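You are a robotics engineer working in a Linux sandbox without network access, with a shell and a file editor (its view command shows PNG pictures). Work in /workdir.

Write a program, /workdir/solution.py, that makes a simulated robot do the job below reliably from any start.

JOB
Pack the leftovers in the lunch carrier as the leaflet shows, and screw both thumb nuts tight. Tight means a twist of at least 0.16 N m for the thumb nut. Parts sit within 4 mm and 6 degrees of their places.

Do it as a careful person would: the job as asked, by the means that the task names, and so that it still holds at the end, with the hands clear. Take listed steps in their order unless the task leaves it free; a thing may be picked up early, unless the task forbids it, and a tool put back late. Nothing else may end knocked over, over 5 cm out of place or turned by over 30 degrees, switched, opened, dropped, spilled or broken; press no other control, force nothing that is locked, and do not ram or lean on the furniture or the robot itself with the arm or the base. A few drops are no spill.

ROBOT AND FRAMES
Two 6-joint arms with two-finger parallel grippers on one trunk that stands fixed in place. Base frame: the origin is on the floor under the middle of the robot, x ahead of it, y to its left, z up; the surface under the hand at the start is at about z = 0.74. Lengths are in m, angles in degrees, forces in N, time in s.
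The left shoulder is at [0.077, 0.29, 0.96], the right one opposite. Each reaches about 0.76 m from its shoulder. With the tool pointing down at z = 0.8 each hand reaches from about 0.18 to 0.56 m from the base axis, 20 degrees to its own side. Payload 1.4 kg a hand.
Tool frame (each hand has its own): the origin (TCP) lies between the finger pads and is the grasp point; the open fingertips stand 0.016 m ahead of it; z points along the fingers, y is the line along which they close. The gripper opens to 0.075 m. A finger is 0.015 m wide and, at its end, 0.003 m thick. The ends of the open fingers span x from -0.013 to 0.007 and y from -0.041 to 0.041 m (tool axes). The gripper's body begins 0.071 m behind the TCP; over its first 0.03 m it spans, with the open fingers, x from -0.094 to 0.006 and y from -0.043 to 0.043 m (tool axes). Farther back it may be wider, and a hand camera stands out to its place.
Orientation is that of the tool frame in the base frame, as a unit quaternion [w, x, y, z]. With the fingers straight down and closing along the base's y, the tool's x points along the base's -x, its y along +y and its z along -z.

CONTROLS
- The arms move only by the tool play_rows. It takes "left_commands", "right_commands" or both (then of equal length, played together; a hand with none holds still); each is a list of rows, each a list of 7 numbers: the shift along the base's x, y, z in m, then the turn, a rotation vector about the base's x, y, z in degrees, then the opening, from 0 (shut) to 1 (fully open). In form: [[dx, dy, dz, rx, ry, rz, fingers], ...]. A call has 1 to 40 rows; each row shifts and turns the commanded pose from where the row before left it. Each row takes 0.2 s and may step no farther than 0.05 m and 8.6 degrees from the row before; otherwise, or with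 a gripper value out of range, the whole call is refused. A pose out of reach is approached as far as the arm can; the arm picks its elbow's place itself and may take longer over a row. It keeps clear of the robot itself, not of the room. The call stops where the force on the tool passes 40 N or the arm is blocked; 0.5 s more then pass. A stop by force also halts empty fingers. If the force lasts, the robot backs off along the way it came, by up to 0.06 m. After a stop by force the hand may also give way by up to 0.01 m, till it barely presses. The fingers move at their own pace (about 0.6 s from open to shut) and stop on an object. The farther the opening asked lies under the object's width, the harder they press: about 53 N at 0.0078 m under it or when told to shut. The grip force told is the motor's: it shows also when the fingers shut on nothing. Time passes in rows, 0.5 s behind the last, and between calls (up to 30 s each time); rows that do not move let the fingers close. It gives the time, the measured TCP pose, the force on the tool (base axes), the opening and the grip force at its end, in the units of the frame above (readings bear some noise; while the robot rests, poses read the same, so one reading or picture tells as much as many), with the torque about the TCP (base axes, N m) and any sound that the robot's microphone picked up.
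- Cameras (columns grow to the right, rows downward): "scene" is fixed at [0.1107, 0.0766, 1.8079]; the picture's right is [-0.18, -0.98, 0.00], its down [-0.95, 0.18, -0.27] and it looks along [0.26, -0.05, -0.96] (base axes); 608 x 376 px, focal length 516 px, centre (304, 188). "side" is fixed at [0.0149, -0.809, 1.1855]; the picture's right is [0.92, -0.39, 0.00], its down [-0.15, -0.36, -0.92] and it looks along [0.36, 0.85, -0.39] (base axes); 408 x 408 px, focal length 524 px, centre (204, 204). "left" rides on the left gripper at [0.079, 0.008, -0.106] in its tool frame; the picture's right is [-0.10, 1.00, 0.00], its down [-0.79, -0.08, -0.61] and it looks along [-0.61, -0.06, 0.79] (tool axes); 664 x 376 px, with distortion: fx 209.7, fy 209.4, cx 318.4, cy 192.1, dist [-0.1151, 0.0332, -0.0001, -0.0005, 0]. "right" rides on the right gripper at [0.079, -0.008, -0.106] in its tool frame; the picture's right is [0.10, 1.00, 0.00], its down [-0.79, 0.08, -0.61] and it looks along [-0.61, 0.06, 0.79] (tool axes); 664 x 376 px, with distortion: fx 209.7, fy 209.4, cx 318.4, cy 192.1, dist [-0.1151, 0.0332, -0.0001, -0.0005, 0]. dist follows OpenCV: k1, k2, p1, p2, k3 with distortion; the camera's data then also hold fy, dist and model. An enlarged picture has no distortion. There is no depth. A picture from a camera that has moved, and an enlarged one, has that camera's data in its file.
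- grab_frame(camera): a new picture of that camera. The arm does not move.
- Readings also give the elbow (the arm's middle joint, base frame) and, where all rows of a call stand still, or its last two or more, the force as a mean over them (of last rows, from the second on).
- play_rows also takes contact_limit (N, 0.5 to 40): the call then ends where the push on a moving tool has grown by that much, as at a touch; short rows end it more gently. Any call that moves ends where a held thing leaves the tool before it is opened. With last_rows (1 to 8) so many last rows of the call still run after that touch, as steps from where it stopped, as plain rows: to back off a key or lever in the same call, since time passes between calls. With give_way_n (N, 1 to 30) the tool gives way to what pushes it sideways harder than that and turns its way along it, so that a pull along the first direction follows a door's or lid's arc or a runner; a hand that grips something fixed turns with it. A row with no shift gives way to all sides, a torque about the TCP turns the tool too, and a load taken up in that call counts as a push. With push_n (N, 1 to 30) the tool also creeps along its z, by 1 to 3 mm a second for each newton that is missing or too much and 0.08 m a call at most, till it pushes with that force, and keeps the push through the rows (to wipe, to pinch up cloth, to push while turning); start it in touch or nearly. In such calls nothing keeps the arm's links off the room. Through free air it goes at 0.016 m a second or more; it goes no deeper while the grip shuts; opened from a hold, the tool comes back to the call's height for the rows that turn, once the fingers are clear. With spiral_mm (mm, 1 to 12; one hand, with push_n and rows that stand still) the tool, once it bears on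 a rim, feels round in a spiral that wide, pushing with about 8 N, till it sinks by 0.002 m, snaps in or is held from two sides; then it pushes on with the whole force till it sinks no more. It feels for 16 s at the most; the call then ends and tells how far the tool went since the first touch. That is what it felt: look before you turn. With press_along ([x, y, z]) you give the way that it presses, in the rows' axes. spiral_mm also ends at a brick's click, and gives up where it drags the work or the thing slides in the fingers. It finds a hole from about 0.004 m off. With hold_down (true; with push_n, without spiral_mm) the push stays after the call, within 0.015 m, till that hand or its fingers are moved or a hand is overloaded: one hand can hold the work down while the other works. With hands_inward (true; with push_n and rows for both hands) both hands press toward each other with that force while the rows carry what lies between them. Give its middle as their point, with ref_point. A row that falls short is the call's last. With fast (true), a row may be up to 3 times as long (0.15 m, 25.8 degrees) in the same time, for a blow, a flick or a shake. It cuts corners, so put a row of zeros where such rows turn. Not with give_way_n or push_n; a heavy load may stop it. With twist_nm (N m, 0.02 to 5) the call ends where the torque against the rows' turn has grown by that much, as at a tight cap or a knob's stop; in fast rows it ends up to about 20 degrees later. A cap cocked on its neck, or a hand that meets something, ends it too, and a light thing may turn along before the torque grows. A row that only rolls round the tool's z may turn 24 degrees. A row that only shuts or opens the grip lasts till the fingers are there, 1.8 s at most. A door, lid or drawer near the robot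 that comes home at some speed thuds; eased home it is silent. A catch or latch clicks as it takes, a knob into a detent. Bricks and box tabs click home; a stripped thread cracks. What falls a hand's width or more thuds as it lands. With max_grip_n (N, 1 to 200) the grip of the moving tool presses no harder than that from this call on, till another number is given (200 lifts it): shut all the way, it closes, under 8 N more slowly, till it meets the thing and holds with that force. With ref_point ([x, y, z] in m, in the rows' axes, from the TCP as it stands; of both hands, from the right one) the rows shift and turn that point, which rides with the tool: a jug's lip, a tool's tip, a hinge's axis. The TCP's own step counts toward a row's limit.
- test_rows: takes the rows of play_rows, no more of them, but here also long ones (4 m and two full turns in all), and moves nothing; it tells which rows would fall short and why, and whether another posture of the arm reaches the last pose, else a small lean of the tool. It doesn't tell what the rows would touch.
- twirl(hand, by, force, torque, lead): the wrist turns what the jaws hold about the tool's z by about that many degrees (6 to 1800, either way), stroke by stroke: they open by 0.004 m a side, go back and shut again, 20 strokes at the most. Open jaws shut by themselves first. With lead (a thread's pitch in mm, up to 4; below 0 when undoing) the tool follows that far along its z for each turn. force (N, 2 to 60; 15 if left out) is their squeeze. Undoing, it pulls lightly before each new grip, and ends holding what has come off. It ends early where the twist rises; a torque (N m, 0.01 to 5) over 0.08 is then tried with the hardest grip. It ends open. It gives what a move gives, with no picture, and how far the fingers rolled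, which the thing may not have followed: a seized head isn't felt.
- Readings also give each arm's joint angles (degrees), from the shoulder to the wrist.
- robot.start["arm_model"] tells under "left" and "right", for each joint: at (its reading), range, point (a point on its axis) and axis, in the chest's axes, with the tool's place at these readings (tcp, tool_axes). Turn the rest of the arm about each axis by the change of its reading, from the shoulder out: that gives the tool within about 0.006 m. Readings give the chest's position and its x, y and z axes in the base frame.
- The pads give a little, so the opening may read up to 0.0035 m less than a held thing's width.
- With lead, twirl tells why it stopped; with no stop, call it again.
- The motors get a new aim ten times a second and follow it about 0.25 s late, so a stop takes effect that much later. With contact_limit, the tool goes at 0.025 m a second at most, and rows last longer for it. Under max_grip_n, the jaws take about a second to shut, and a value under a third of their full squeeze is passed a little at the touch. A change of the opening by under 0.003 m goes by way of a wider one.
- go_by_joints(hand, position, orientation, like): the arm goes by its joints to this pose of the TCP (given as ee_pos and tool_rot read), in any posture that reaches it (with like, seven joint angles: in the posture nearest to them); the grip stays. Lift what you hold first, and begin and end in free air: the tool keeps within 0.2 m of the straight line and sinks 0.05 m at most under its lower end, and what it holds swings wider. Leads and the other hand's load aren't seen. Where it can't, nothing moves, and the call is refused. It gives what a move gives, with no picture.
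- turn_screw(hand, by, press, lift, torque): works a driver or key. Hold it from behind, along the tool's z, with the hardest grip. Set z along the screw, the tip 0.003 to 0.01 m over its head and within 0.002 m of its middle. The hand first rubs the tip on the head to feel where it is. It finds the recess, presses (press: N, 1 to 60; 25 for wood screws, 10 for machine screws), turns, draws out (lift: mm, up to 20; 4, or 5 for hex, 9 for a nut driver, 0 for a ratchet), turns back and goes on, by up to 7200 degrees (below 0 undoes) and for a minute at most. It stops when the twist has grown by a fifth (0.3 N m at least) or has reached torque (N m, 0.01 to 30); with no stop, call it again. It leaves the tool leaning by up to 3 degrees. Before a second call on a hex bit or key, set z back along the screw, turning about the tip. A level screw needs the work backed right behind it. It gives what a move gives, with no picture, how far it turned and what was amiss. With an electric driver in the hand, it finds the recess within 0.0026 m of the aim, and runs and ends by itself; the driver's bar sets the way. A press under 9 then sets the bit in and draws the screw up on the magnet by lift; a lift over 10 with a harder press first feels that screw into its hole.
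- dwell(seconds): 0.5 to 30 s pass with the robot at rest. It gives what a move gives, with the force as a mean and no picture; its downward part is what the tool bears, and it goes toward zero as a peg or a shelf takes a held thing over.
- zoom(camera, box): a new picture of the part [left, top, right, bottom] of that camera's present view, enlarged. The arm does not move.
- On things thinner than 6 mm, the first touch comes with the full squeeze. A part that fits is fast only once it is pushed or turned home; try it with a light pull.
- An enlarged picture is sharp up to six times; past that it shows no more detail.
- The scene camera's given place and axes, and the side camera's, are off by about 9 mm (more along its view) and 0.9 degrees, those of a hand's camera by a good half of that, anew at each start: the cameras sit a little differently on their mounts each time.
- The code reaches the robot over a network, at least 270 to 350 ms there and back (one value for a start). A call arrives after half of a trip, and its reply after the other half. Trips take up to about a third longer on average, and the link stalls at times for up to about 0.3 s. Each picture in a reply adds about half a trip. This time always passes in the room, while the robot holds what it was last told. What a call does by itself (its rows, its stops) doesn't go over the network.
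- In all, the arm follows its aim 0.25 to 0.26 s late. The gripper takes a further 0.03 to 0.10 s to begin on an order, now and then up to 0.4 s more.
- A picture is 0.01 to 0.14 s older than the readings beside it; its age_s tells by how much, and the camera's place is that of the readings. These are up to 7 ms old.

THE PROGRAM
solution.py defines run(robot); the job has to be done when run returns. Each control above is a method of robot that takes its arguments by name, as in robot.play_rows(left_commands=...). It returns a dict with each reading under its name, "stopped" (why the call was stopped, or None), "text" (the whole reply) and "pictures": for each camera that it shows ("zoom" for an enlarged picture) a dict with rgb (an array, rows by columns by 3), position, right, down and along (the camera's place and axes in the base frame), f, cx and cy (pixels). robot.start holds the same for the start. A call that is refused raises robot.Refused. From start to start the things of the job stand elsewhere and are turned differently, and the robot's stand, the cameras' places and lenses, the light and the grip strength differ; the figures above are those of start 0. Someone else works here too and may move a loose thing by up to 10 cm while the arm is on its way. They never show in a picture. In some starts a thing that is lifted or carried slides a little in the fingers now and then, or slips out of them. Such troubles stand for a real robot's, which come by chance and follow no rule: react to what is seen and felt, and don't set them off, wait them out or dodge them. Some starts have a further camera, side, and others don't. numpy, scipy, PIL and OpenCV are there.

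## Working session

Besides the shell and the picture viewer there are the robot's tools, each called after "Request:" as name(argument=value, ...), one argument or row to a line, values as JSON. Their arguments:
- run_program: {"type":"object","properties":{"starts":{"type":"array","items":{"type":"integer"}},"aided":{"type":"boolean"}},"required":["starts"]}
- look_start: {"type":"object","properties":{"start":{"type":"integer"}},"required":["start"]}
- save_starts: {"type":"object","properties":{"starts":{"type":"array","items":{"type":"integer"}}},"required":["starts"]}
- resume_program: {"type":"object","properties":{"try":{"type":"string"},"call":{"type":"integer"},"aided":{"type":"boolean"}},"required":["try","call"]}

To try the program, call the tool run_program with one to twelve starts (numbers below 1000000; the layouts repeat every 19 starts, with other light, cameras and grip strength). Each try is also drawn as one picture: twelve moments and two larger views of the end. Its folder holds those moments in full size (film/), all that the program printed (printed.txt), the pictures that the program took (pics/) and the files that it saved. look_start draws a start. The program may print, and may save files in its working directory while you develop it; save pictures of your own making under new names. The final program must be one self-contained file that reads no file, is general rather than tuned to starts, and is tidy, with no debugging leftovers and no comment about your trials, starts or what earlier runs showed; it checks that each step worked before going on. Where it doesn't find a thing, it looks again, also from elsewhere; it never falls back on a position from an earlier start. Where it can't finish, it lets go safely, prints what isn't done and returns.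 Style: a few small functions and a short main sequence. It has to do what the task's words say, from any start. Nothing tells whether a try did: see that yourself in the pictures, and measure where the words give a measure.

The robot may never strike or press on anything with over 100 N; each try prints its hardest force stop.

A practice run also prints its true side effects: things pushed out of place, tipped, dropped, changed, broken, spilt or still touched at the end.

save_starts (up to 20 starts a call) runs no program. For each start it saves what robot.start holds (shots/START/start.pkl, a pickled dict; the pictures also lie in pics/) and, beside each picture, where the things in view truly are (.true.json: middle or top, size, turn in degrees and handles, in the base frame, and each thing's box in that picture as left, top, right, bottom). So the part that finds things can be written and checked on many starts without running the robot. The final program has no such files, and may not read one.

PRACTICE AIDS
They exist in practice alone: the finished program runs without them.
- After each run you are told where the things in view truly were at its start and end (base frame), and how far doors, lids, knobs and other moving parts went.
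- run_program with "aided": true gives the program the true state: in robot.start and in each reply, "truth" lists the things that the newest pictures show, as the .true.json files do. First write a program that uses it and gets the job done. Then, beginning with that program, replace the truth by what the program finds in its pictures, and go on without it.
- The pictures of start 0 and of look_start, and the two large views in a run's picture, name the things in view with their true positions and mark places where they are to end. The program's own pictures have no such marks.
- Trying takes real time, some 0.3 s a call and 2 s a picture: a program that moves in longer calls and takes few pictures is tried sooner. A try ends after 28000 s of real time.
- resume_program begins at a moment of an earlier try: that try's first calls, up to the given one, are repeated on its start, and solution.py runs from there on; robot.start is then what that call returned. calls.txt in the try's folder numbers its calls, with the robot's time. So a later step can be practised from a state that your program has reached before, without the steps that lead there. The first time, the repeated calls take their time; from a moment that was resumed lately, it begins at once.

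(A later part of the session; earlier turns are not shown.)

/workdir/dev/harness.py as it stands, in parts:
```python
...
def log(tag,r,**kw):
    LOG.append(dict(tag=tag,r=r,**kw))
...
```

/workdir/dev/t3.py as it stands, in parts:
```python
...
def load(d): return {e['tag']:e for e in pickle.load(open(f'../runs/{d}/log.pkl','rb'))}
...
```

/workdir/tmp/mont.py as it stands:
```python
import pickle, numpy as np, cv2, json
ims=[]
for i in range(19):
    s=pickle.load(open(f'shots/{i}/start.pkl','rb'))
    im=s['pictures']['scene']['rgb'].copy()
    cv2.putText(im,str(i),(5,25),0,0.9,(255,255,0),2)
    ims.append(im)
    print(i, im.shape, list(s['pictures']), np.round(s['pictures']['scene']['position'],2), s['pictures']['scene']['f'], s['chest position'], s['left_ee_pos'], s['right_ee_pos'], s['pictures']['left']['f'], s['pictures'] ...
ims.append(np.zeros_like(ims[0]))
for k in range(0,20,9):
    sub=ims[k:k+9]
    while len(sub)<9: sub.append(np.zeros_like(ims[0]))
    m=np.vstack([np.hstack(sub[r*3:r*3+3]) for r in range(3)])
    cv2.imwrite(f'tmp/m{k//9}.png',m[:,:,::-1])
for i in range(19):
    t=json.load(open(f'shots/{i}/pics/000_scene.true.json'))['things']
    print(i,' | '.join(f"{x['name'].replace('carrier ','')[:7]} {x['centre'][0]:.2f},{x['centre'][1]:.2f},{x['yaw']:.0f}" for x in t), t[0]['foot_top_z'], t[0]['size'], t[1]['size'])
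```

```bash
cd /workdir; ls; ls dev runs; cat dev/kin.py; cat dev/vis.py; cat dev/harness.py; cat dev/mk.sh; cat dev/mont.py
```

```text
dev
pics
runs
shots
solution.py
start0
tmp
dev:
e1.py
e2.py
e3.py
e4.py
harness.py
kin.py
mk.sh
mont.py
t1.py
t10.py
t2.py
t3.py
t4.py
t5.py
t6.py
t7.py
t8.py
t9.py
vis.py

runs:
002_start0
003_start0
004_start0
004_start4
004_start8
005_start2
006_start0
007_start0
007_start8
import numpy as np, cv2
from scipy.spatial.transform import Rotation as Rot
np.set_printoptions(precision=4,suppress=True,linewidth=170)
def rot(v):
    return cv2.Rodrigues(np.asarray(v,float))[0]
def rotvec(R):
    return Rot.from_matrix(R).as_rotvec()
def pose(p=(0,0,0),R=np.eye(3)):
    T=np.eye(4); T[:3,:3]=R; T[:3,3]=p; return T
inv=np.linalg.inv
def tool_R(heading,lean=0,side=0):
    return rot([0,0,np.radians(heading)])@rot([np.radians(side),0,0])@rot([0,np.radians(180-lean),0])
def read_pose(r,h):
    q=r[h+'_tool_rot']
    return pose(r[h+'_ee_pos'],Rot.from_quat([q[1],q[2],q[3],q[0]]).as_matrix())
IDX=[0,1,3,4,5,6]
class Kin:
    def __init__(s,start,h):
        m=start['arm_model'][h]
        C=np.array(start['chest position']); A=np.array(start['chest axes']).T
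        s.q0=np.radians(np.array(m['at'])[IDX]); s.lim=np.radians(np.array(m['range'])[IDX])
        s.pt=np.array(m['point'])[IDX]@A.T+C; ax=np.array(m['axis'])[IDX]@A.T; s.ax=ax/np.linalg.norm(ax,axis=1)[:,None]
        s.T0=pose(A@m['tcp']+C,Rot.from_matrix(A@np.array(m['tool_axes']).T).as_matrix())
    def fk(s,q,jac=False):
        T=np.eye(4); P=[];X=[]
        for p,a,d in zip(s.pt,s.ax,q-s.q0):
            P.append(T[:3,:3]@p+T[:3,3]); X.append(T[:3,:3]@a)
            R=rot(a*d); T=T@pose(p-R@p,R)
        T=T@s.T0
        if not jac: return T
        X=np.array(X);P=np.array(P)
        return T,np.vstack([np.cross(X,T[:3,3]-P).T,X.T]),P
    def ik(s,G,q=None):
        if q is None:
            q=s.q0.copy()
            d=G[:3,3]-s.pt[0]; az=np.arctan2(d[1],d[0]); d0=s.pt[3]-s.pt[0]
            daz=az-np.arctan2(d0[1],d0[0])
            q[0]+=daz*s.ax[0][2]
            T=s.fk(q); q[5]+=np.sign(s.ax[5]@s.T0[:3,2])*rotvec(T[:3,:3].T@G[:3,:3])[2]
            q[5]=(q[5]+np.pi)%(2*np.pi)-np.pi
        for i in range(60):
            T,J,_=s.fk(q,True)
            e=np.r_[G[:3,3]-T[:3,3],rotvec(G[:3,:3]@T[:3,:3].T)]
            if np.abs(e).max()<1e-5: return q
            dq=np.linalg.solve(J.T@J+1e-5*np.eye(6),J.T@e)
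            q=q+dq*min(1,0.3/np.abs(dq).max())
        return None
    def margin(s,G):
        q=s.ik(G)
        if q is None: return -99
        m=np.degrees(np.minimum(q-s.lim[:,0],s.lim[:,1]-q)); m[2]=min(m[2],np.degrees(q[2])-25)
        return m.min()
def apply(T,X):
    return np.asarray(X,float)@T[:3,:3].T+T[:3,3]
def skew_twist(T,x):
    return pose(T[:3,3]+x[:3],rot(x[3:])@T[:3,:3])
def diff(A,B):
    return np.r_[A[:3,3]-B[:3,3],rotvec(A[:3,:3]@B[:3,:3].T)]
class Picture:
    def __init__(s,p):
        s.rgb=p['rgb']; s.h,s.w=s.rgb.shape[:2]
        s.T=pose(p['position'],Rot.from_matrix(np.array([p['right'],p['down'],p['along']]).T).as_matrix())
        s.f=p['f']; s.fy=p.get('fy',s.f); s.c=np.array([p['cx'],p['cy']])-0.5
        s.k=p.get('dist',(0,0)); s.masks=[]
        g=cv2.GaussianBlur(np.log(s.rgb.astype(np.float32)+25),(0,0),0.8)
        s.gx=cv2.Sobel(g,-1,1,0)/8; s.gy=cv2.Sobel(g,-1,0,1)/8
    def project(s,X):
        C=(np.asarray(X,float)-s.T[:3,3])@s.T[:3,:3]
        u=C[...,:2]/np.maximum(C[...,2:],1e-3); r=np.minimum((u*u).sum(-1,keepdims=True),4)
        return u*(1+s.k[0]*r+s.k[1]*r*r)*[s.f,s.fy]+s.c
    def inside(s,u,m=2):
        return (u[...,0]>m)&(u[...,0]<s.w-1-m)&(u[...,1]>m)&(u[...,1]<s.h-1-m)
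    def sample(s,img,u):
        u=u.astype(np.float32)
        return cv2.remap(img,u[...,0],u[...,1],cv2.INTER_LINEAR)
    def edge(s,u,n):
        g=s.sample(s.gx,u)*n[...,:1]+s.sample(s.gy,u)*n[...,1:]
        t=s.sample(s.gx,u)*n[...,1:]-s.sample(s.gy,u)*n[...,:1]
        return np.maximum(np.linalg.norm(g,axis=-1)-np.linalg.norm(t,axis=-1),0)
class Solid:
    def __init__(s,r,z0,z1,x=0,marks=(),b=None,T=None,foot=True,top=True):
        s.r=np.array([r,b or r]); s.z0=z0; s.z1=z1; s.marks=marks; s.foot=foot; s.top=top
        s.T=pose([x,0,0]) if T is None else T
    def outline(s,eye):
        e=apply(inv(s.T),eye); P=[];D=[]
        rings=[(s.r,s.z1)]*s.top+[(s.r,s.z0)]*s.foot+[(np.array([m,m]),s.z1) for m in s.marks]
        for r,z in rings:
            a=np.linspace(0,2*np.pi,int(14+r[0]*1300),endpoint=False); c,n=np.cos(a),np.sin(a)
            P.append(np.c_[r[0]*c,r[1]*n,z+0*a]); D.append(np.c_[-r[0]*n,r[1]*c,0*a])
        u=e[:2]/s.r; d=np.linalg.norm(u)
        if d>1.02 and s.z1-s.z0>0.009:
            z=np.arange(s.z0+0.002,s.z1-0.001,0.003)
            for sg in (-1,1):
                a=np.arctan2(u[1],u[0])+sg*np.arccos(1/d)
                P.append(np.c_[np.tile(s.r*[np.cos(a),np.sin(a)],(len(z),1)),z]); D.append(np.tile([0,0,1.],(len(z),1)))
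        s.groups=np.concatenate([[i]*len(p) for i,p in enumerate(P)])
        D=np.vstack(D)
        return apply(s.T,np.vstack(P)),D/np.linalg.norm(D,axis=1)[:,None]@s.T[:3,:3].T
    def hides(s,X,eye,grow=-2e-4):
        Ti=inv(s.T); X=apply(Ti,X); d=apply(Ti,eye)-X; r=s.r+grow
        p,v=X[:,:2]/r,d[:,:2]/r
        a=(v*v).sum(1)+1e-12; b=(p*v).sum(1); disc=b*b-a*((p*p).sum(1)-1); root=np.sqrt(np.maximum(disc,0))
        dz=np.where(np.abs(d[:,2])<1e-9,1e-9,d[:,2]); t=np.sort([(s.z0-grow-X[:,2])/dz,(s.z1+grow-X[:,2])/dz],axis=0)
        return (disc>0)&(np.maximum(np.maximum((-b-root)/a,t[0]),0)<np.minimum(np.minimum((-b+root)/a,t[1]),1))
def outline(shape,T,pic,others=()):
    eye=apply(inv(T),pic.T[:3,3])
    parts=[s.outline(eye) for s in shape]
    P=np.vstack([p for p,_ in parts]); D=np.vstack([d for _,d in parts])
    G=np.concatenate([s.groups+10*i for i,s in enumerate(shape)])
    ok=~np.any([s.hides(P,eye) for s in shape],axis=0)
    P=apply(T,P); D=D@T[:3,:3].T
    for sh,To in others:
        Ti=inv(To)
        for s in sh: ok&=~s.hides(apply(Ti,P),apply(Ti,pic.T[:3,3]),0.001)
    u=pic.project(P); ok&=pic.inside(u)
    t=pic.project(P+D*1e-4)-u; n=np.c_[-t[:,1],t[:,0]]/(np.linalg.norm(t,axis=1)[:,None]+1e-12)
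    return P[ok],u[ok],n[ok],G[ok]
def match(pic,u,n,sigma):
    d=np.linspace(-2.5,2.5,int(np.clip(10*sigma,15,61))|1)*sigma
    e=pic.edge(u[:,None]+d[None,:,None]*n[:,None],n[:,None])
    peak=np.zeros_like(e,bool); peak[:,1:-1]=(e[:,1:-1]>=e[:,:-2])&(e[:,1:-1]>e[:,2:])
    v=peak*e/(e+0.04)*np.exp(-0.5*(d/sigma)**2)
    j=np.clip(v.argmax(1),1,len(d)-2); i=np.arange(len(u))
    a,b,c=e[i,j-1],e[i,j],e[i,j+1]
    off=d[j]+(d[1]-d[0])*np.clip(0.5*(a-c)/np.minimum(a-2*b+c,-1e-9),-1,1)
    return off,v[i,j]
def fit(shape,T0,pics,sd,others=(),start=0.003,T=None,report=False):
    T=T0 if T is None else T
    W=np.diag(1/np.square(sd))
    for s in np.r_[np.geomspace(start,0.0003,9),0.0003,0.0003]:
        H=W.copy(); g=W@diff(T0,T); score=[]; rep=[]
        for pic in pics:
            P,u,n,G=outline(shape,T,pic,others)
            if len(P)<5: continue
            scale=pic.f/max(np.median((P-pic.T[:3,3])@pic.T[:3,2]),0.03)
            sigma=max(s*scale,1.0)
            off,w=match(pic,u,n,sigma)
            Jp=np.stack([((pic.project(P+1e-5*e)-u)*n).sum(1)/1e-5 for e in np.eye(3)],1)
            J=np.c_[Jp,np.cross(P-T[:3,3],Jp)]
            ww=w**2/sigma**2/2
            H+=J.T@(J*ww[:,None]); g+=J.T@(ww*off); score.append(w); rep.append((P,u,n,G,off,w,scale))
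        T=skew_twist(T,np.linalg.solve(H,g))
    sc=np.concatenate(score).mean() if score else 0
    return (T,sc,rep,H) if report else (T,sc)
def shift_search(shape,T,pic,reach,others=(),turns=(0,)):
    best=(-1,T)
    for a in turns:
        Ta=T@pose(R=rot([0,0,a]))
        P,u,n,G=outline(shape,Ta,pic,others)
        z=(P.mean(0)-pic.T[:3,3])@pic.T[:3,2]; px=reach*pic.f/z
        g=np.linspace(-px,px,int(min(2*px/1.5,60))|1); S=np.stack(np.meshgrid(g,g),-1).reshape(-1,2)
        e=pic.edge(u[None]+S[:,None],n[None]); sc=(e/(e+0.04)).mean(1); j=sc.argmax()
        if sc[j]>best[0]: best=(sc[j],pose(Ta[:3,3]+pic.T[:3,:2]@S[j]*z/pic.f,Ta[:3,:3]))
    return best[1]
def draw(pic,items,k=1,img=None):
    im=cv2.resize(pic.rgb[:,:,::-1].copy(),None,fx=k,fy=k,interpolation=cv2.INTER_CUBIC) if img is None else img
    for shape,T,*o in items:
        P,u,n,G=outline(shape,T,pic,o[0] if o else ())
        for p in u: cv2.circle(im,tuple(np.round(((p+0.5)*k-0.5)*16).astype(int)),16,(255,0,255),-1,cv2.LINE_AA,4)
    return im
ROD=0.06
TIER=[Solid(.048,0.0007,.044,marks=[.0458])]+[Solid(.0087,.029,.035,x,marks=[.0046]) for x in (-ROD,ROD)]
LID=[Solid(.048,.012,.014,marks=[.041]),Solid(.044,0,.012,top=False),Solid(.0085,.012,.0135,foot=False)]
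FRAME=[Solid(.073,0,.0072,b=.056)]+[Solid(.0029,.008,.162,x,foot=False) for x in (-ROD,ROD)]
NUT=[Solid(.0128,.005,.016,marks=[.0032])]
COVER=[Solid(.048,0,.0045)]+[Solid(.0087,0,.0055,x,marks=[.0045]) for x in (-ROD,ROD)]+[Solid(.0074,-.02,.02,T=pose([0,0,.0363],rot([0,np.pi/2,0])))]
import pickle, time
VERB=False
LOG=[]
def log(tag,r,**kw):
    LOG.append(dict(tag=tag,r=r,**kw))
def dump():
    pickle.dump(LOG,open('log.pkl','wb'))
class Arm:
    def __init__(s,robot,h):
        s.robot=robot; s.h=h; s.cmd=read_pose(robot.start,h); s.grip=1.0; s.r=robot.start
    def rows(s,G,step=0.03,turn=8,grip=None,n=None):
        if grip is not None: s.grip=grip
        d=G[:3,3]-s.cmd[:3,3]; w=np.degrees(rotvec(G[:3,:3]@s.cmd[:3,:3].T))
        n=n or max(1,int(np.ceil(max(np.linalg.norm(d)/step,np.linalg.norm(w)/turn))))
        s.cmd=G.copy()
        return [[*map(float,d/n),*map(float,w/n),s.grip]]*n
    def go(s,G,tag='go',step=0.03,grip=None,n=None,rest=0,**kw):
        rows=s.rows(G,step,grip=grip,n=n)+[[0,0,0,0,0,0,s.grip]]*rest
        for i in range(0,len(rows),40):
            s.r=r=s.robot.play_rows(**{s.h+'_commands':rows[i:i+40]},**kw)
        T=read_pose(r,s.h)
        log(tag,r,cmd=G.copy(),h=s.h)
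        if VERB: print(tag,s.h,'t',r['time_s'],'err mm',np.round((T[:3,3]-G[:3,3])*1000,1),'deg',np.round(np.degrees(rotvec(T[:3,:3]@G[:3,:3].T)),1),'F',r[s.h+'_wrist_force'],'w',r[s.h+'_width'],r['stopped'] or '',[ (k,v) for k,v in r.items() if 'reach' in k or 'sound' in k])
        return r
def snap(robot,tag,cam,box=None):
    r=robot.zoom(camera=cam,box=[float(x) for x in box]) if box is not None else robot.grab_frame(camera=cam)
    log(tag,r,cam=cam); p=r['pictures']['zoom' if box is not None else cam]
    cv2.imwrite(tag+'.png',p['rgb'][:,:,::-1]); return r
def project(p,X):
    X=np.asarray(X,float)-p['position']; z=X@p['along']
    return np.array([p['cx']+p['f']*(X@p['right'])/z,p['cy']+p['f']*(X@p['down'])/z]).T
def zoom_at(robot,tag,cam,p,X,k):
    u=project(p,X); H,W=p['rgb'].shape[:2]
    u=np.clip(u,[W/2/k,H/2/k],[W-W/2/k-1e-6,H-H/2/k-1e-6])
    return snap(robot,tag,cam,[u[0]-W/2/k,u[1]-H/2/k,u[0]+W/2/k,u[1]+H/2/k])
def truth(r,name):
    return [t for t in r['truth'] if name in t['name']]
#!/bin/bash
cd /workdir/dev; cat "$@" > ../solution.py
import sys,cv2,numpy as np
def mont(files,cols,out,scale=1.0):
    ims=[cv2.imread(f) if isinstance(f,str) else f for f in files]
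    H=max(i.shape[0] for i in ims);W=max(i.shape[1] for i in ims)
    ims=[cv2.copyMakeBorder(i,0,H-i.shape[0],0,W-i.shape[1],0) for i in ims]
    while len(ims)%cols: ims.append(np.zeros_like(ims[0]))
    m=np.vstack([np.hstack(ims[i:i+cols]) for i in range(0,len(ims),cols)])
    if scale!=1: m=cv2.resize(m,None,fx=scale,fy=scale,interpolation=cv2.INTER_CUBIC if scale>1 else cv2.INTER_AREA)
    cv2.imwrite(out,m)
if __name__=='__main__':
    mont(sys.argv[3:],int(sys.argv[1]),'/workdir/tmp/a.png',float(sys.argv[2]))
```

```bash
cd /workdir; cat dev/e4.py; cat dev/t10.py; cat shots/0/pics/000_scene.true.json | head -150
```

```text
F=np.radians([.45,.7,.7,.6,.4,.4])
def path(a,Ts):
    rows=[]
    for T in Ts: rows+=a.rows(T,n=1)
    a.r=a.robot.play_rows(**{a.h+'_commands':rows})
def run(robot):
    try: main(robot)
    finally: dump()
def main(robot):
    A={h:Arm(robot,h) for h in ('left','right')}; a=A['left']; R=A['right']
    K=Kin(robot.start,'left')
    R.go(pose([.15,-.53,.96],tool_R(-60,10)))
    rng=np.random.default_rng(0)
    G0=pose([.33,0.02,.95],tool_R(-90,20)); a.go(G0)
    S=np.array([1,1,1,-1,1,1.]); S2=np.array([1,1,-1,1,1,1.])
    def dith(amp,n,hold,S=S): return [amp*(1-i/n)*F*S*(-1)**i for i in range(n) for _ in range(hold)]+[0*F]
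    M={'d2_8':dith(2,8,1),'d3_12':dith(3,12,1),'d2_16':dith(2,16,1),'d2_8h':dith(2,8,2),'d2_12b':dith(2,12,1,S2),'d1.3_10':dith(1.3,10,1),
       'app6':[3*F*S]*2+[3*F*S*(1-i/6) for i in range(1,7)],'app14':[3*F*S]*2+[3*F*S*(1-i/14) for i in range(1,15)],'app1':[3*F*S]*2+[0*F]}
    for name,seq in M.items():
        E=[];D=[]
        for k in range(9):
            G=pose(G0[:3,3]+rng.normal(0,.003,3),G0[:3,:3]); q=K.ik(G)
            path(a,[K.fk(q+d) for d in seq]); T=read_pose(a.r,'left')
            E.append(np.degrees(K.ik(T,q)-q)); D.append((T-G)[:3,3]*1000)
        print('%-8s'%name,'mean',np.round(np.mean(E,0),2),'sd',np.round(np.std(E,0),2),'mm sd',np.round(np.std(D,0),1))
from kin import *
exec(open('vis.py').read())
from mont import mont
import pickle
from scipy.optimize import least_squares
def lines(d,w):
    xf,z0,t0,t1,z1,t2,z2,xb,xb2,g=d
    segs=[((xf,t0,z0),(xf,t1,z1),12),((xf,t1,z1),(xf,t2,z2),14),((xf,0,z0),(xf,t0,z0),3)]
    if w>.03: segs+=[((xf,0,z0),(xb,0,z0),6),((xb,0,z0),(xb2,g,-.02),14)]
    P=[];D=[]
    for sg in (-1,1):
        for a,b,n in segs:
            a=(np.array(a)+[0,w/2,0])*[1,sg,1]; b=(np.array(b)+[0,w/2,0])*[1,sg,1]
            P+=[a+(b-a)*t for t in (np.arange(n)+.5)/n]; D+=[(b-a)/np.linalg.norm(b-a)]*n
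    return np.array(P),np.array(D)
groups=[]
def mk(p,r,h):
    p=Picture(p); p.T=inv(read_pose(r,h))@p.T; return (p,r[h+'_width'])
for i in range(1,19):
    s=pickle.load(open(f'../shots/{i}/start.pkl','rb'))
    for h in ('left','right'): groups.append([mk(s['pictures'][h],s,h)])
D={e['tag']:e for e in pickle.load(open('../runs/006_start0/log.pkl','rb'))}
groups.append([mk(D['fingR%d'%i]['r']['pictures']['zoom'],D['fing%d'%i]['r'],'right') for i in range(4)])
D={e['tag']:e for e in pickle.load(open('../runs/003_start0/log.pkl','rb'))}
groups.append([mk(D['L_shut_z']['r']['pictures']['zoom'],D['shut']['r'],'left'),mk(D['L_above_z']['r']['pictures']['zoom'],D['above']['r'],'left')])
for d_ in ('004_start4','004_start8'):
    L=pickle.load(open(f'../runs/{d_}/log.pkl','rb'))
    for h in ('left','right'):
        groups.append([mk(e['r']['pictures']['zoom'],[x for x in L[:i] if x.get('h')==h][-1]['r'],h) for i,e in enumerate(L) if e.get('cam')==h and '_z' in e['tag']])
d=np.array([.007,.016,.0025,.006,-.012,.021,-.046,-.008,-.04,0.0]); d0=d.copy(); dsd=np.array([.002]*9+[.001])
X=np.zeros((len(groups),6)); sd=np.r_[[.003]*3,[.005]*3]; CAM=np.array([.079,0,-.106])
def pts(d,w,x):
    P,Dd=lines(d,w); R=rot(x[3:]); return (P-CAM)@R.T+CAM+x[:3],Dd@R.T
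for gi,g in enumerate(groups):
    best=(-1,0)
    for dx in np.arange(-.009,.0091,.001):
      for dy in np.arange(-.009,.0091,.001):
        for dz in (-.005,0,.005):
            p,w=g[0]; x=np.array([dx,dy,dz,0,0,0]); P,Dd=pts(d,w,x) ; u=p.project(P); t=p.project(P+1e-4*Dd)-u; n=np.c_[-t[:,1],t[:,0]]/np.linalg.norm(t,axis=1)[:,None]
            e=p.edge(u[None],n[None]); s=(e/(e+.04)).mean()
            if s>best[0]: best=(s,x)
    X[gi]=best[1]
for it in range(14):
    Hs=np.diag(1/dsd**2); gs=(d0-d)/dsd**2; keep=[]; SC=[]
    for gi,g in enumerate(groups):
        A=np.diag(1/np.r_[sd,dsd*1e3]**2); b=np.r_[-X[gi]/sd**2,0*d]; ws=[]
        for p,w in g:
            P,Dd=pts(d,w,X[gi]); u=p.project(P); t=p.project(P+1e-4*Dd)-u; n=np.c_[-t[:,1],t[:,0]]/np.linalg.norm(t,axis=1)[:,None]
            sigma=max(1,p.f/.12*(.0015 if it<5 else .0005)); off,wt=match(p,u,n,sigma); wt*=p.inside(u); ws.append(wt[p.inside(u)])
            J=np.array([((p.project(pts(d+1e-6*e[6:],w,X[gi]+1e-6*e[:6])[0])-u)*n).sum(1)/1e-6 for e in np.eye(16)]).T
            ww=wt**2/sigma**2; A+=J.T@(J*ww[:,None]); b+=J.T@(ww*off)
        Ai=inv(A[:6,:6]); Hs+=A[6:,6:]-A[6:,:6]@Ai@A[:6,6:]; gs+=b[6:]-A[6:,:6]@Ai@b[:6]; keep.append((Ai,A[:6,6:],b[:6])); SC.append(np.concatenate(ws).mean())
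    dd=np.linalg.solve(Hs,gs)*(it>1); d=d+dd
    for gi,(Ai,B,b) in enumerate(keep): X[gi]+=Ai@(b-B@dd)
print(np.round(d*1000,2)); print('mean',X.mean(0)*1000,'sd',X.std(0)*1000); print(np.round(SC,2)); print(np.round(X[-6:]*1000,1))
{"time_s": 0.0, "things": [{"name": "carrier frame", "centre": [0.464, -0.01, 0.821], "size": [0.146, 0.112, 0.163], "yaw": -90.0, "tilt": 0, "foot_top_z": [0.74, 0.903], "box": [278, 125, 343, 184]}, {"name": "fried rice tier", "centre": [0.415, 0.344, 0.762], "size": [0.137, 0.096, 0.044], "yaw": -118.0, "tilt": 0, "foot_top_z": [0.74, 0.784], "box": [116, 183, 172, 232]}, {"name": "chicken tier", "centre": [0.481, 0.159, 0.762], "size": [0.137, 0.096, 0.044], "yaw": -85.0, "tilt": 0, "foot_top_z": [0.74, 0.784]}, {"name": "broccoli tier", "centre": [0.354, 0.155, 0.762], "size": [0.137, 0.096, 0.044], "yaw": -96.0, "tilt": 0, "foot_top_z": [0.74, 0.784], "box": [215, 205, 275, 243]}, {"name": "inner lid", "centre": [0.329, -0.133, 0.747], "size": [0.096, 0.096, 0.014], "yaw": -153.0, "tilt": 0, "foot_top_z": [0.74, 0.754], "box": [356, 184, 401, 228]}, {"name": "inner lid", "centre": [0.435, -0.341, 0.747], "size": [0.096, 0.096, 0.014], "yaw": -47.0, "tilt": 0, "foot_top_z": [0.74, 0.754], "box": [438, 144, 481, 163]}, {"name": "carrier cover", "centre": [0.468, -0.17, 0.762], "size": [0.137, 0.096, 0.044], "yaw": -93.0, "tilt": 0, "foot_top_z": [0.74, 0.784], "box": [349, 124, 408, 165]}, {"name": "thumb nut", "centre": [0.315, 0.007, 0.748], "size": [0.026, 0.026, 0.016], "yaw": -41.0, "tilt": 0, "foot_top_z": [0.74, 0.756], "box": [309, 219, 322, 232]}, {"name": "thumb nut", "centre": [0.372, 0.045, 0.748], "size": [0.026, 0.026, 0.016], "yaw": -174.0, "tilt": 0, "foot_top_z": [0.74, 0.756], "box": [289, 196, 298, 209]}, {"name": "carrier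 leaflet", "centre": [0.613, -0.014, 0.888], "size": [0.42, 0.115, 0.296], "yaw": -89.0, "tilt": 0, "foot_top_z": [0.74, 1.036], "box": [175, 0, 411, 126]}]}
```

View /workdir/start0/pics/000_scene.png

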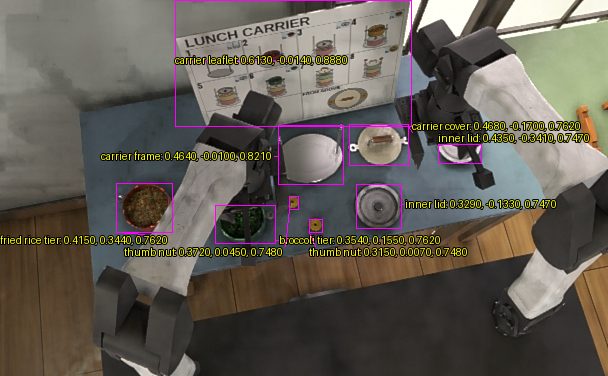

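```bash
cd /workdir; ls runs/002_start0 runs/003_start0 runs/006_start0 runs/005_start2; cat runs/003_start0/calls.txt | head -50
```

```text
runs/002_start0:
calls.txt
film
film.png
pics
printed.txt
solution.py
z_leaf.png
z_leaf1.png
z_leaf2.png
z_parts.png
z_side.png
z_side2.png
z_side3.png

runs/003_start0:
L_above.png
L_above_z.png
L_shut.png
L_shut_z.png
calls.txt
film
film.png
log.pkl
pics
printed.txt
sc_cover.png
sc_frame.png
sc_green.png
sc_lid.png
sc_nut.png
sd_base.png
sd_cover.png
sd_frame.png
sd_green.png
sd_lid.png
sd_nut.png
solution.py

runs/005_start2:
calls.txt
film
film.png
log.pkl
parked.png
parked_side.png
pics
printed.txt
solution.py

runs/006_start0:
calls.txt
film
film.png
fingR0.png
fingR1.png
fingR2.png
fingR3.png
geo0_pic.png
geo1_pic.png
geo2_pic.png
log.pkl
parked.png
parked_side.png
pics
printed.txt
rod0.png
rod1.png
rod2.png
rod3.png
rod4.png
solution.py
1 2.5 s play_rows
2 5.8 s play_rows
3 6.2 s zoom
4 6.8 s zoom
5 7.4 s zoom
6 8.0 s zoom
7 8.6 s zoom
8 9.1 s zoom
9 9.7 s zoom
10 10.3 s zoom
11 10.8 s zoom
12 11.4 s zoom
13 12.0 s zoom
14 16.3 s play_rows
15 17.6 s play_rows
16 18.9 s play_rows
17 20.2 s play_rows
18 20.6 s grab_frame
19 21.1 s zoom
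20 22.4 s play_rows
21 23.5 s play_rows
22 24.5 s play_rows
23 25.7 s play_rows
24 26.8 s play_rows
25 27.9 s play_rows
26 29.0 s play_rows
27 30.1 s play_rows
28 31.1 s play_rows
29 32.3 s play_rows
30 33.4 s play_rows
31 34.5 s play_rows
32 35.6 s play_rows
33 36.7 s play_rows
34 37.8 s play_rows
35 38.9 s play_rows
36 40.0 s play_rows
37 41.0 s play_rows
38 42.1 s play_rows
39 43.2 s play_rows
40 44.2 s play_rows
41 45.3 s play_rows
42 46.5 s play_rows
43 47.6 s play_rows
44 48.6 s play_rows
45 49.7 s play_rows
46 50.8 s play_rows
47 51.9 s play_rows
48 53.0 s play_rows
49 54.1 s play_rows
50 55.2 s play_rows
```

```bash
cd /workdir; python3 dev/mont.py 2 1 runs/002_start0/z_leaf1.png runs/002_start0/z_leaf2.png runs/003_start0/L_above_z.png runs/003_start0/L_shut_z.png runs/006_start0/rod0.png runs/006_start0/parked.png
```

```text
(no output)
```

View /workdir/tmp/a.png

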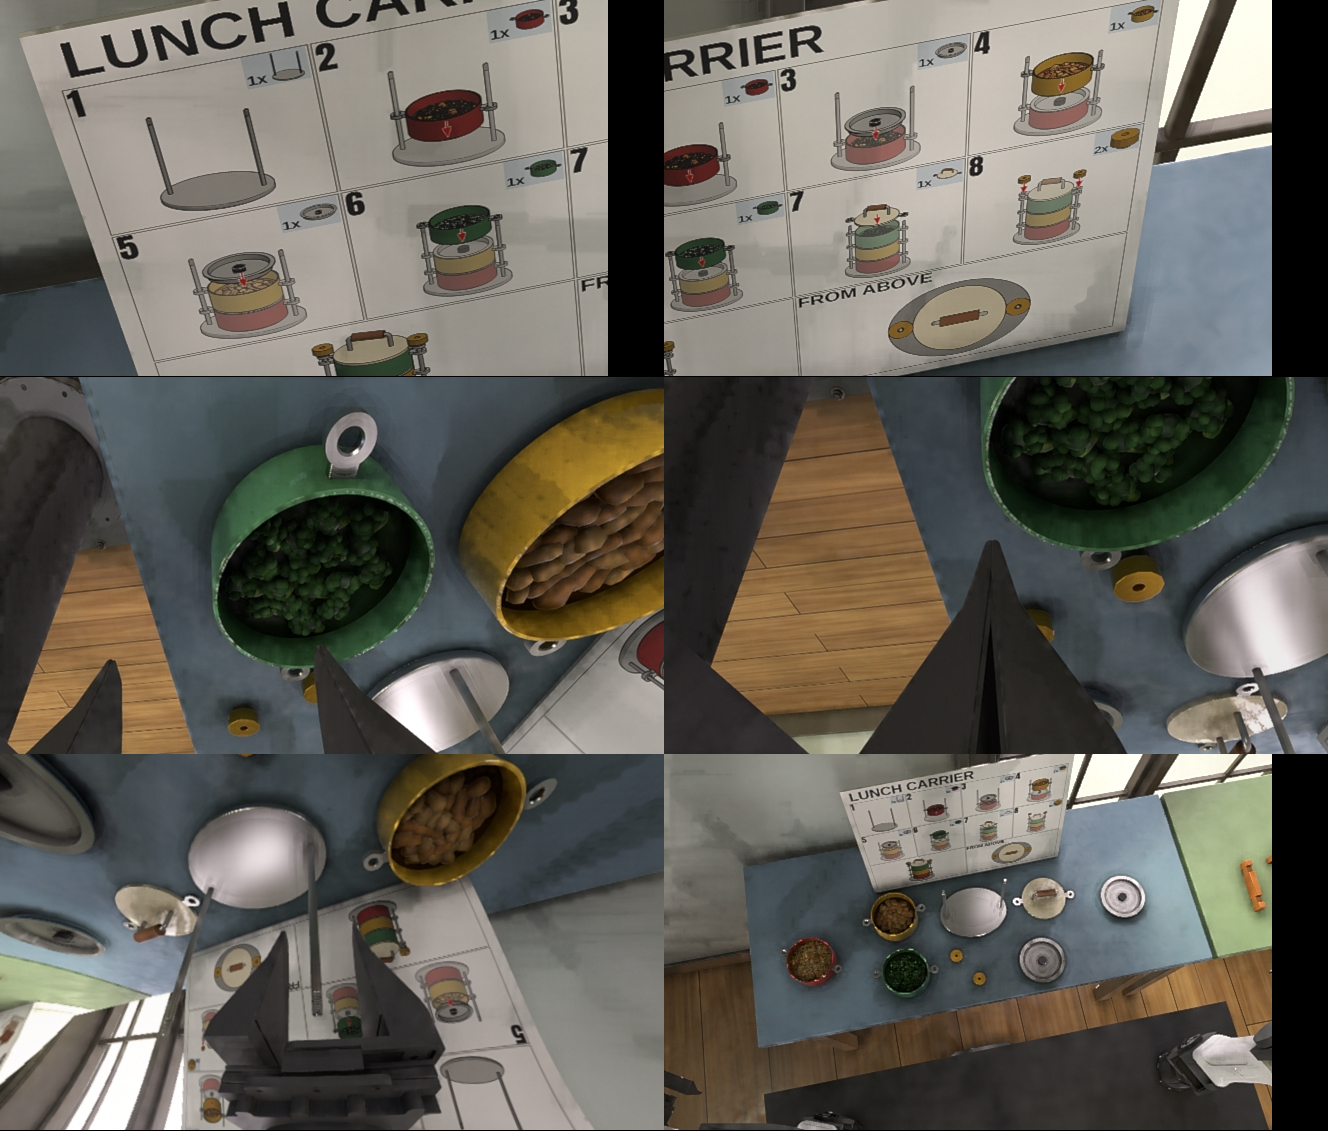

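```bash
cd /workdir/dev; cat > t11.py <<'E'
from kin import *
import pickle
L=pickle.load(open('../runs/004_start4/log.pkl','rb'))
n=0
for i,e in enumerate(L):
    if e.get('cam')=='left' and n<4:
        r=e['r']; k=list(r['pictures'])[0]; p=r['pictures'][k]; n+=1
        print(e['tag'],list(r.keys()),{a:b for a,b in p.items() if a!='rgb'},p['rgb'].shape)
for e in L:
    if e.get('h')=='left': print({k:v for k,v in e['r'].items() if k not in('truth','text')}); print(e['r']['text'][:900]); break
s=pickle.load(open('../shots/0/start.pkl','rb'))
print(s['arm_model']['left'])
import json
for i in range(19):
    T={}
    for c in ('scene','side','left','right'):
        try:
            for t in json.load(open(f'../shots/{i}/pics/000_{c}.true.json'))['things']: T[(t['name'],tuple(t['centre']))]=t
        except FileNotFoundError: pass
    print(i,' '.join('%s(%d,%d,%d)'%(k[0].split()[-1][:3] if 'tier' not in k[0] else k[0][:3],k[1][0]*1000,k[1][1]*1000,t['yaw']) for k,t in sorted(T.items())))
E
python3 t11.py
```

```text
left00 ['stopped', 'text', 'taken', 'truth', 'pictures'] {'position': array([0.2387, 0.3158, 0.9573]), 'right': array([-0.2938,  0.9557, -0.0186]), 'down': array([0.6787, 0.2223, 0.7   ]), 'along': array([ 0.6731,  0.1931, -0.7139]), 'f': 209.7, 'cx': 318.4, 'cy': 192.1, 'fy': 209.4, 'dist': array([-0.1151,  0.0332, -0.0001, -0.0005,  0.    ]), 'model': 'radial', 'age_s': 0.031} (376, 664, 3)
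left01 ['stopped', 'text', 'taken', 'truth', 'pictures'] {'position': array([0.2522, 0.3491, 0.9948]), 'right': array([ 0.7837,  0.6206, -0.0267]), 'down': array([ 0.499 , -0.6033,  0.6222]), 'along': array([ 0.37  , -0.5009, -0.7824]), 'f': 209.7, 'cx': 318.4, 'cy': 192.1, 'fy': 209.4, 'dist': array([-0.1151,  0.0332, -0.0001, -0.0005,  0.    ]), 'model': 'radial', 'age_s': 0.036} (376, 664, 3)
left02 ['stopped', 'text', 'taken', 'truth', 'pictures'] {'position': array([0.2357, 0.1917, 1.0345]), 'right': array([0.9564, 0.2285, 0.1818]), 'down': array([ 0.0113, -0.6514,  0.7586]), 'along': array([ 0.2918, -0.7235, -0.6256]), 'f': 209.7, 'cx': 318.4, 'cy': 192.1, 'fy': 209.4, 'dist': array([-0.1151,  0.0332, -0.0001, -0.0005,  0.    ]), 'model': 'radial', 'age_s': 0.048} (376, 664, 3)
left03 ['stopped', 'text', 'taken', 'truth', 'pictures'] {'position': array([0.3791, 0.3331, 1.0279]), 'right': array([0.9588, 0.2272, 0.1708]), 'down': array([ 0.0755, -0.7829,  0.6175]), 'along': array([ 0.274 , -0.5792, -0.7677]), 'f': 209.7, 'cx': 318.4, 'cy': 192.1, 'fy': 209.4, 'dist': array([-0.1151,  0.0332, -0.0001, -0.0005,  0.    ]), 'model': 'radial', 'age_s': 0.05} (376, 664, 3)
{'stopped': None, 'time_s': 2.9, 'left_ee_pos': [0.2475, 0.4181, 0.9604], 'left_tool_rot': [0.125, -0.002, 0.992, 0.002], 'left_wrist_force': [0.4, -1.6, 0.5], 'left_ft_torque': [0.05, 0.09, 0.1], 'left_width': 0.075, 'left_gripper_force': 0.0, 'left_joint angles': [-31.9, -14.4, 0.0, 120.7, 61.3, 82.7, -30.9], 'left_elbow': [0.0209, 0.2763, 1.2167], 'right_ee_pos': [0.3055, -0.1353, 0.9608], 'right_tool_rot': [0.003, -0.001, 1.0, 0.008], 'right_wrist_force': [-0.7, -0.8, 0.2], 'right_ft_torque': [-0.01, -0.01, -0.02], 'right_width': 0.0749, 'right_gripper_force': 0.1, 'right_joint angles': [29.3, 12.8,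 0.0, 94.7, 71.8, 89.4, 29.2], 'right_elbow': [0.1276, -0.262, 1.218], "left joints allow a turn about the tool's z of": [90.0, -160.0], 'chest position': [0.0, 0.0001, 0.96], 'chest axes': [[1.0, 0.0, 0.0], [0.0, 1.0, 0.0], [0.0, 0.0, 1.0]], 'pictures': {}}
time_s: 2.9
left_ee_pos: [0.2475, 0.4181, 0.9604]
left_tool_rot: [0.125, -0.002, 0.992, 0.002]
left_wrist_force: [0.4, -1.6, 0.5]
left_ft_torque: [0.05, 0.09, 0.1]
left_width: 0.075
left_gripper_force: 0.0
left_joint angles: [-31.9, -14.4, 0.0, 120.7, 61.3, 82.7, -30.9]
left_elbow: [0.0209, 0.2763, 1.2167]
right_ee_pos: [0.3055, -0.1353, 0.9608]
right_tool_rot: [0.003, -0.001, 1.0, 0.008]
right_wrist_force: [-0.7, -0.8, 0.2]
right_ft_torque: [-0.01, -0.01, -0.02]
right_width: 0.0749
right_gripper_force: 0.1
right_joint angles: [29.3, 12.8, 0.0, 94.7, 71.8, 89.4, 29.2]
right_elbow: [0.1276, -0.262, 1.218]
left joints allow a turn about the tool's z of: [90.0, -160.0]
chest position: [0.0, 0.0001, 0.96]
chest axes: [[1.0, 0.0, 0.0], [0.0, 1.0, 0.0], [0.0, 0.0, 1.0]]
{'at': [31.36, 15.93, 0.0, 90.72, 72.67, 89.28, 31.15], 'range': [[-148.0, 173.0], [-88.0, 118.0], [0.0, 0.0], [2.0, 175.0], [-88.0, 88.0], [2.0, 178.0], [-118.0, 118.0]], 'point': [[0.06, 0.3, -0.0409], [0.0771, 0.2896, 0.0], [0.0771, 0.2896, 0.0], [0.1389, 0.2518, 0.2539], [0.3541, 0.1207, 0.2411], [0.3885, 0.0997, 0.1676], [0.3549, 0.1197, 0.1318]], 'axis': [[0.0, 0.0, -1.0], [0.5205, 0.8539, 0.0], [0.0, 0.0, 0.0], [0.5205, 0.8539, 0.0], [0.5205, 0.8539, 0.0], [0.8538, -0.5204, 0.0117], [-0.0035, 0.0168, 0.9999]], 'slides': [False, False, False, False, False, False, False], 'tcp': [0.3114, 0.1177, 0.0007], 'tool_axes': [[-1.0, 0.0039, -0.0036], [0.0039, 0.9999, -0.0168], [0.0035, -0.0168, -0.9999]]}
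0 bro(354,155,-96) cov(468,-170,-93) fra(464,-10,-90) lea(613,-14,-89) chi(481,159,-85) fri(415,344,-118) lid(329,-133,-153) lid(435,-341,-47) nut(315,7,-41) nut(372,45,-174)
1 bro(350,222,-80) cov(480,-184,-86) fra(473,-9,-91) lea(613,-24,-91) chi(482,165,-88) fri(395,365,178) lid(329,-159,-89) lid(446,-327,-178) nut(351,1,-106) nut(376,73,74)
2 bro(389,200,-95) cov(515,-128,-94) fra(470,37,-89) lea(664,60,-89) chi(532,215,-88) fri(472,434,-82) lid(387,-330,-57) lid(392,-122,82) nut(377,361,114) nut(562,353,74)
3 bro(395,252,-96) cov(532,-88,-86) fra(514,90,-90) lea(658,90,-90) chi(527,288,-89) fri(518,449,-19) lid(386,-35,-93) lid(497,-272,105) nut(393,406,-94) nut(405,-162,-19)
4 bro(355,191,-98) cov(475,-182,-86) fra(464,-10,-90) lea(616,-21,-90) chi(480,165,-86) fri(412,354,163) lid(340,-152,-98) lid(407,-342,-76) nut(313,32,-45) nut(379,-27,7)
5 bro(357,187,-83) cov(475,-211,-90) fra(464,-10,-90) lea(608,-10,-90) chi(482,165,-88) fri(558,354,-44) lid(339,-138,-94) lid(415,-360,118) nut(297,17,169) nut(347,-45,107)
6 bro(396,161,-98) cov(528,-193,-86) fra(514,-10,-90) lea(658,-10,-90) chi(529,182,-96) fri(566,338,12) lid(391,-198,-103) lid(406,-378,88) nut(359,23,-106) nut(406,10,103)
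7 bro(379,226,-168) cov(521,-139,-85) fra(493,50,-90) lea(658,40,-90) chi(530,244,-91) fri(471,408,163) lid(381,-164,140) lid(395,-336,-128) nut(359,54,-28) nut(380,-32,34)
8 bro(349,171,-99) cov(474,-180,-90) fra(464,-10,-90) lea(611,61,-90) chi(485,164,-91) fri(491,370,-25) lid(345,-161,-80) lid(497,-375,76) nut(321,53,-35) nut(358,-44,-30)
9 bro(389,162,-99) cov(532,-221,-89) fra(521,-10,-87) lea(663,-39,-89) chi(529,175,-85) fri(500,369,180) lid(377,-135,92) lid(444,-397,-49) nut(382,58,176) nut(418,-18,60)
10 bro(301,250,93) cov(482,-188,-86) fra(460,4,-89) lea(608,-10,-90) chi(456,208,-87) fri(515,378,32) lid(358,-155,-93) lid(364,-353,2) nut(302,-43,14) nut(366,403,49)
11 bro(409,225,-93) cov(529,-169,96) fra(526,26,-89) lea(664,41,-91) chi(532,215,-88) fri(456,392,13) lid(386,-66,-82) lid(402,-241,-84) nut(412,108,5) nut(432,43,62)
12 bro(351,277,-98) cov(472,-71,-90) fra(464,90,-90) lea(610,86,-90) chi(482,265,-88) fri(478,448,72) lid(344,-87,-88) lid(372,-285,105) nut(302,166,-65) nut(604,-183,156)
13 bro(337,193,-105) cov(462,-182,-84) fra(474,7,-94) lea(608,-10,-90) chi(490,175,90) fri(560,343,75) lid(331,-209,107) lid(396,-355,-153) nut(315,-15,101) nut(328,72,132)
14 bro(341,164,-94) cov(479,-187,-89) fra(464,-10,-90) lea(608,-10,-90) chi(482,173,-93) fri(414,397,-20) lid(339,-158,-89) lid(363,-280,-91) nut(349,-13,38) nut(426,281,5)
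15 bro(330,162,47) cov(475,-187,-91) fra(464,-10,-90) lea(608,-10,-90) chi(482,165,-88) fri(366,362,-59) lid(332,-57,-158) lid(393,-363,-34) nut(383,-188,-35) nut(530,316,24)
16 bro(348,144,-90) cov(471,-192,-90) fra(462,-24,-93) lea(617,7,-90) chi(481,200,-92) fri(329,363,152) lid(304,-130,53) lid(318,-339,35) nut(311,-18,115) nut(367,-235,-76)
17 bro(390,201,-92) cov(527,-141,-91) fra(514,40,-90) lea(658,40,-90) chi(532,234,-93) fri(506,386,-170) lid(400,-134,-15) lid(548,-284,-77) log(454,-580,-3) nut(361,-226,-37) nut(374,23,166)
18 bro(344,176,-100) cov(475,-186,-89) fra(464,-10,-90) lea(608,-10,-90) chi(479,160,-94) fri(488,340,-72) lid(343,-161,168) lid(377,-334,-158) nut(325,34,1) nut(342,362,157)
```

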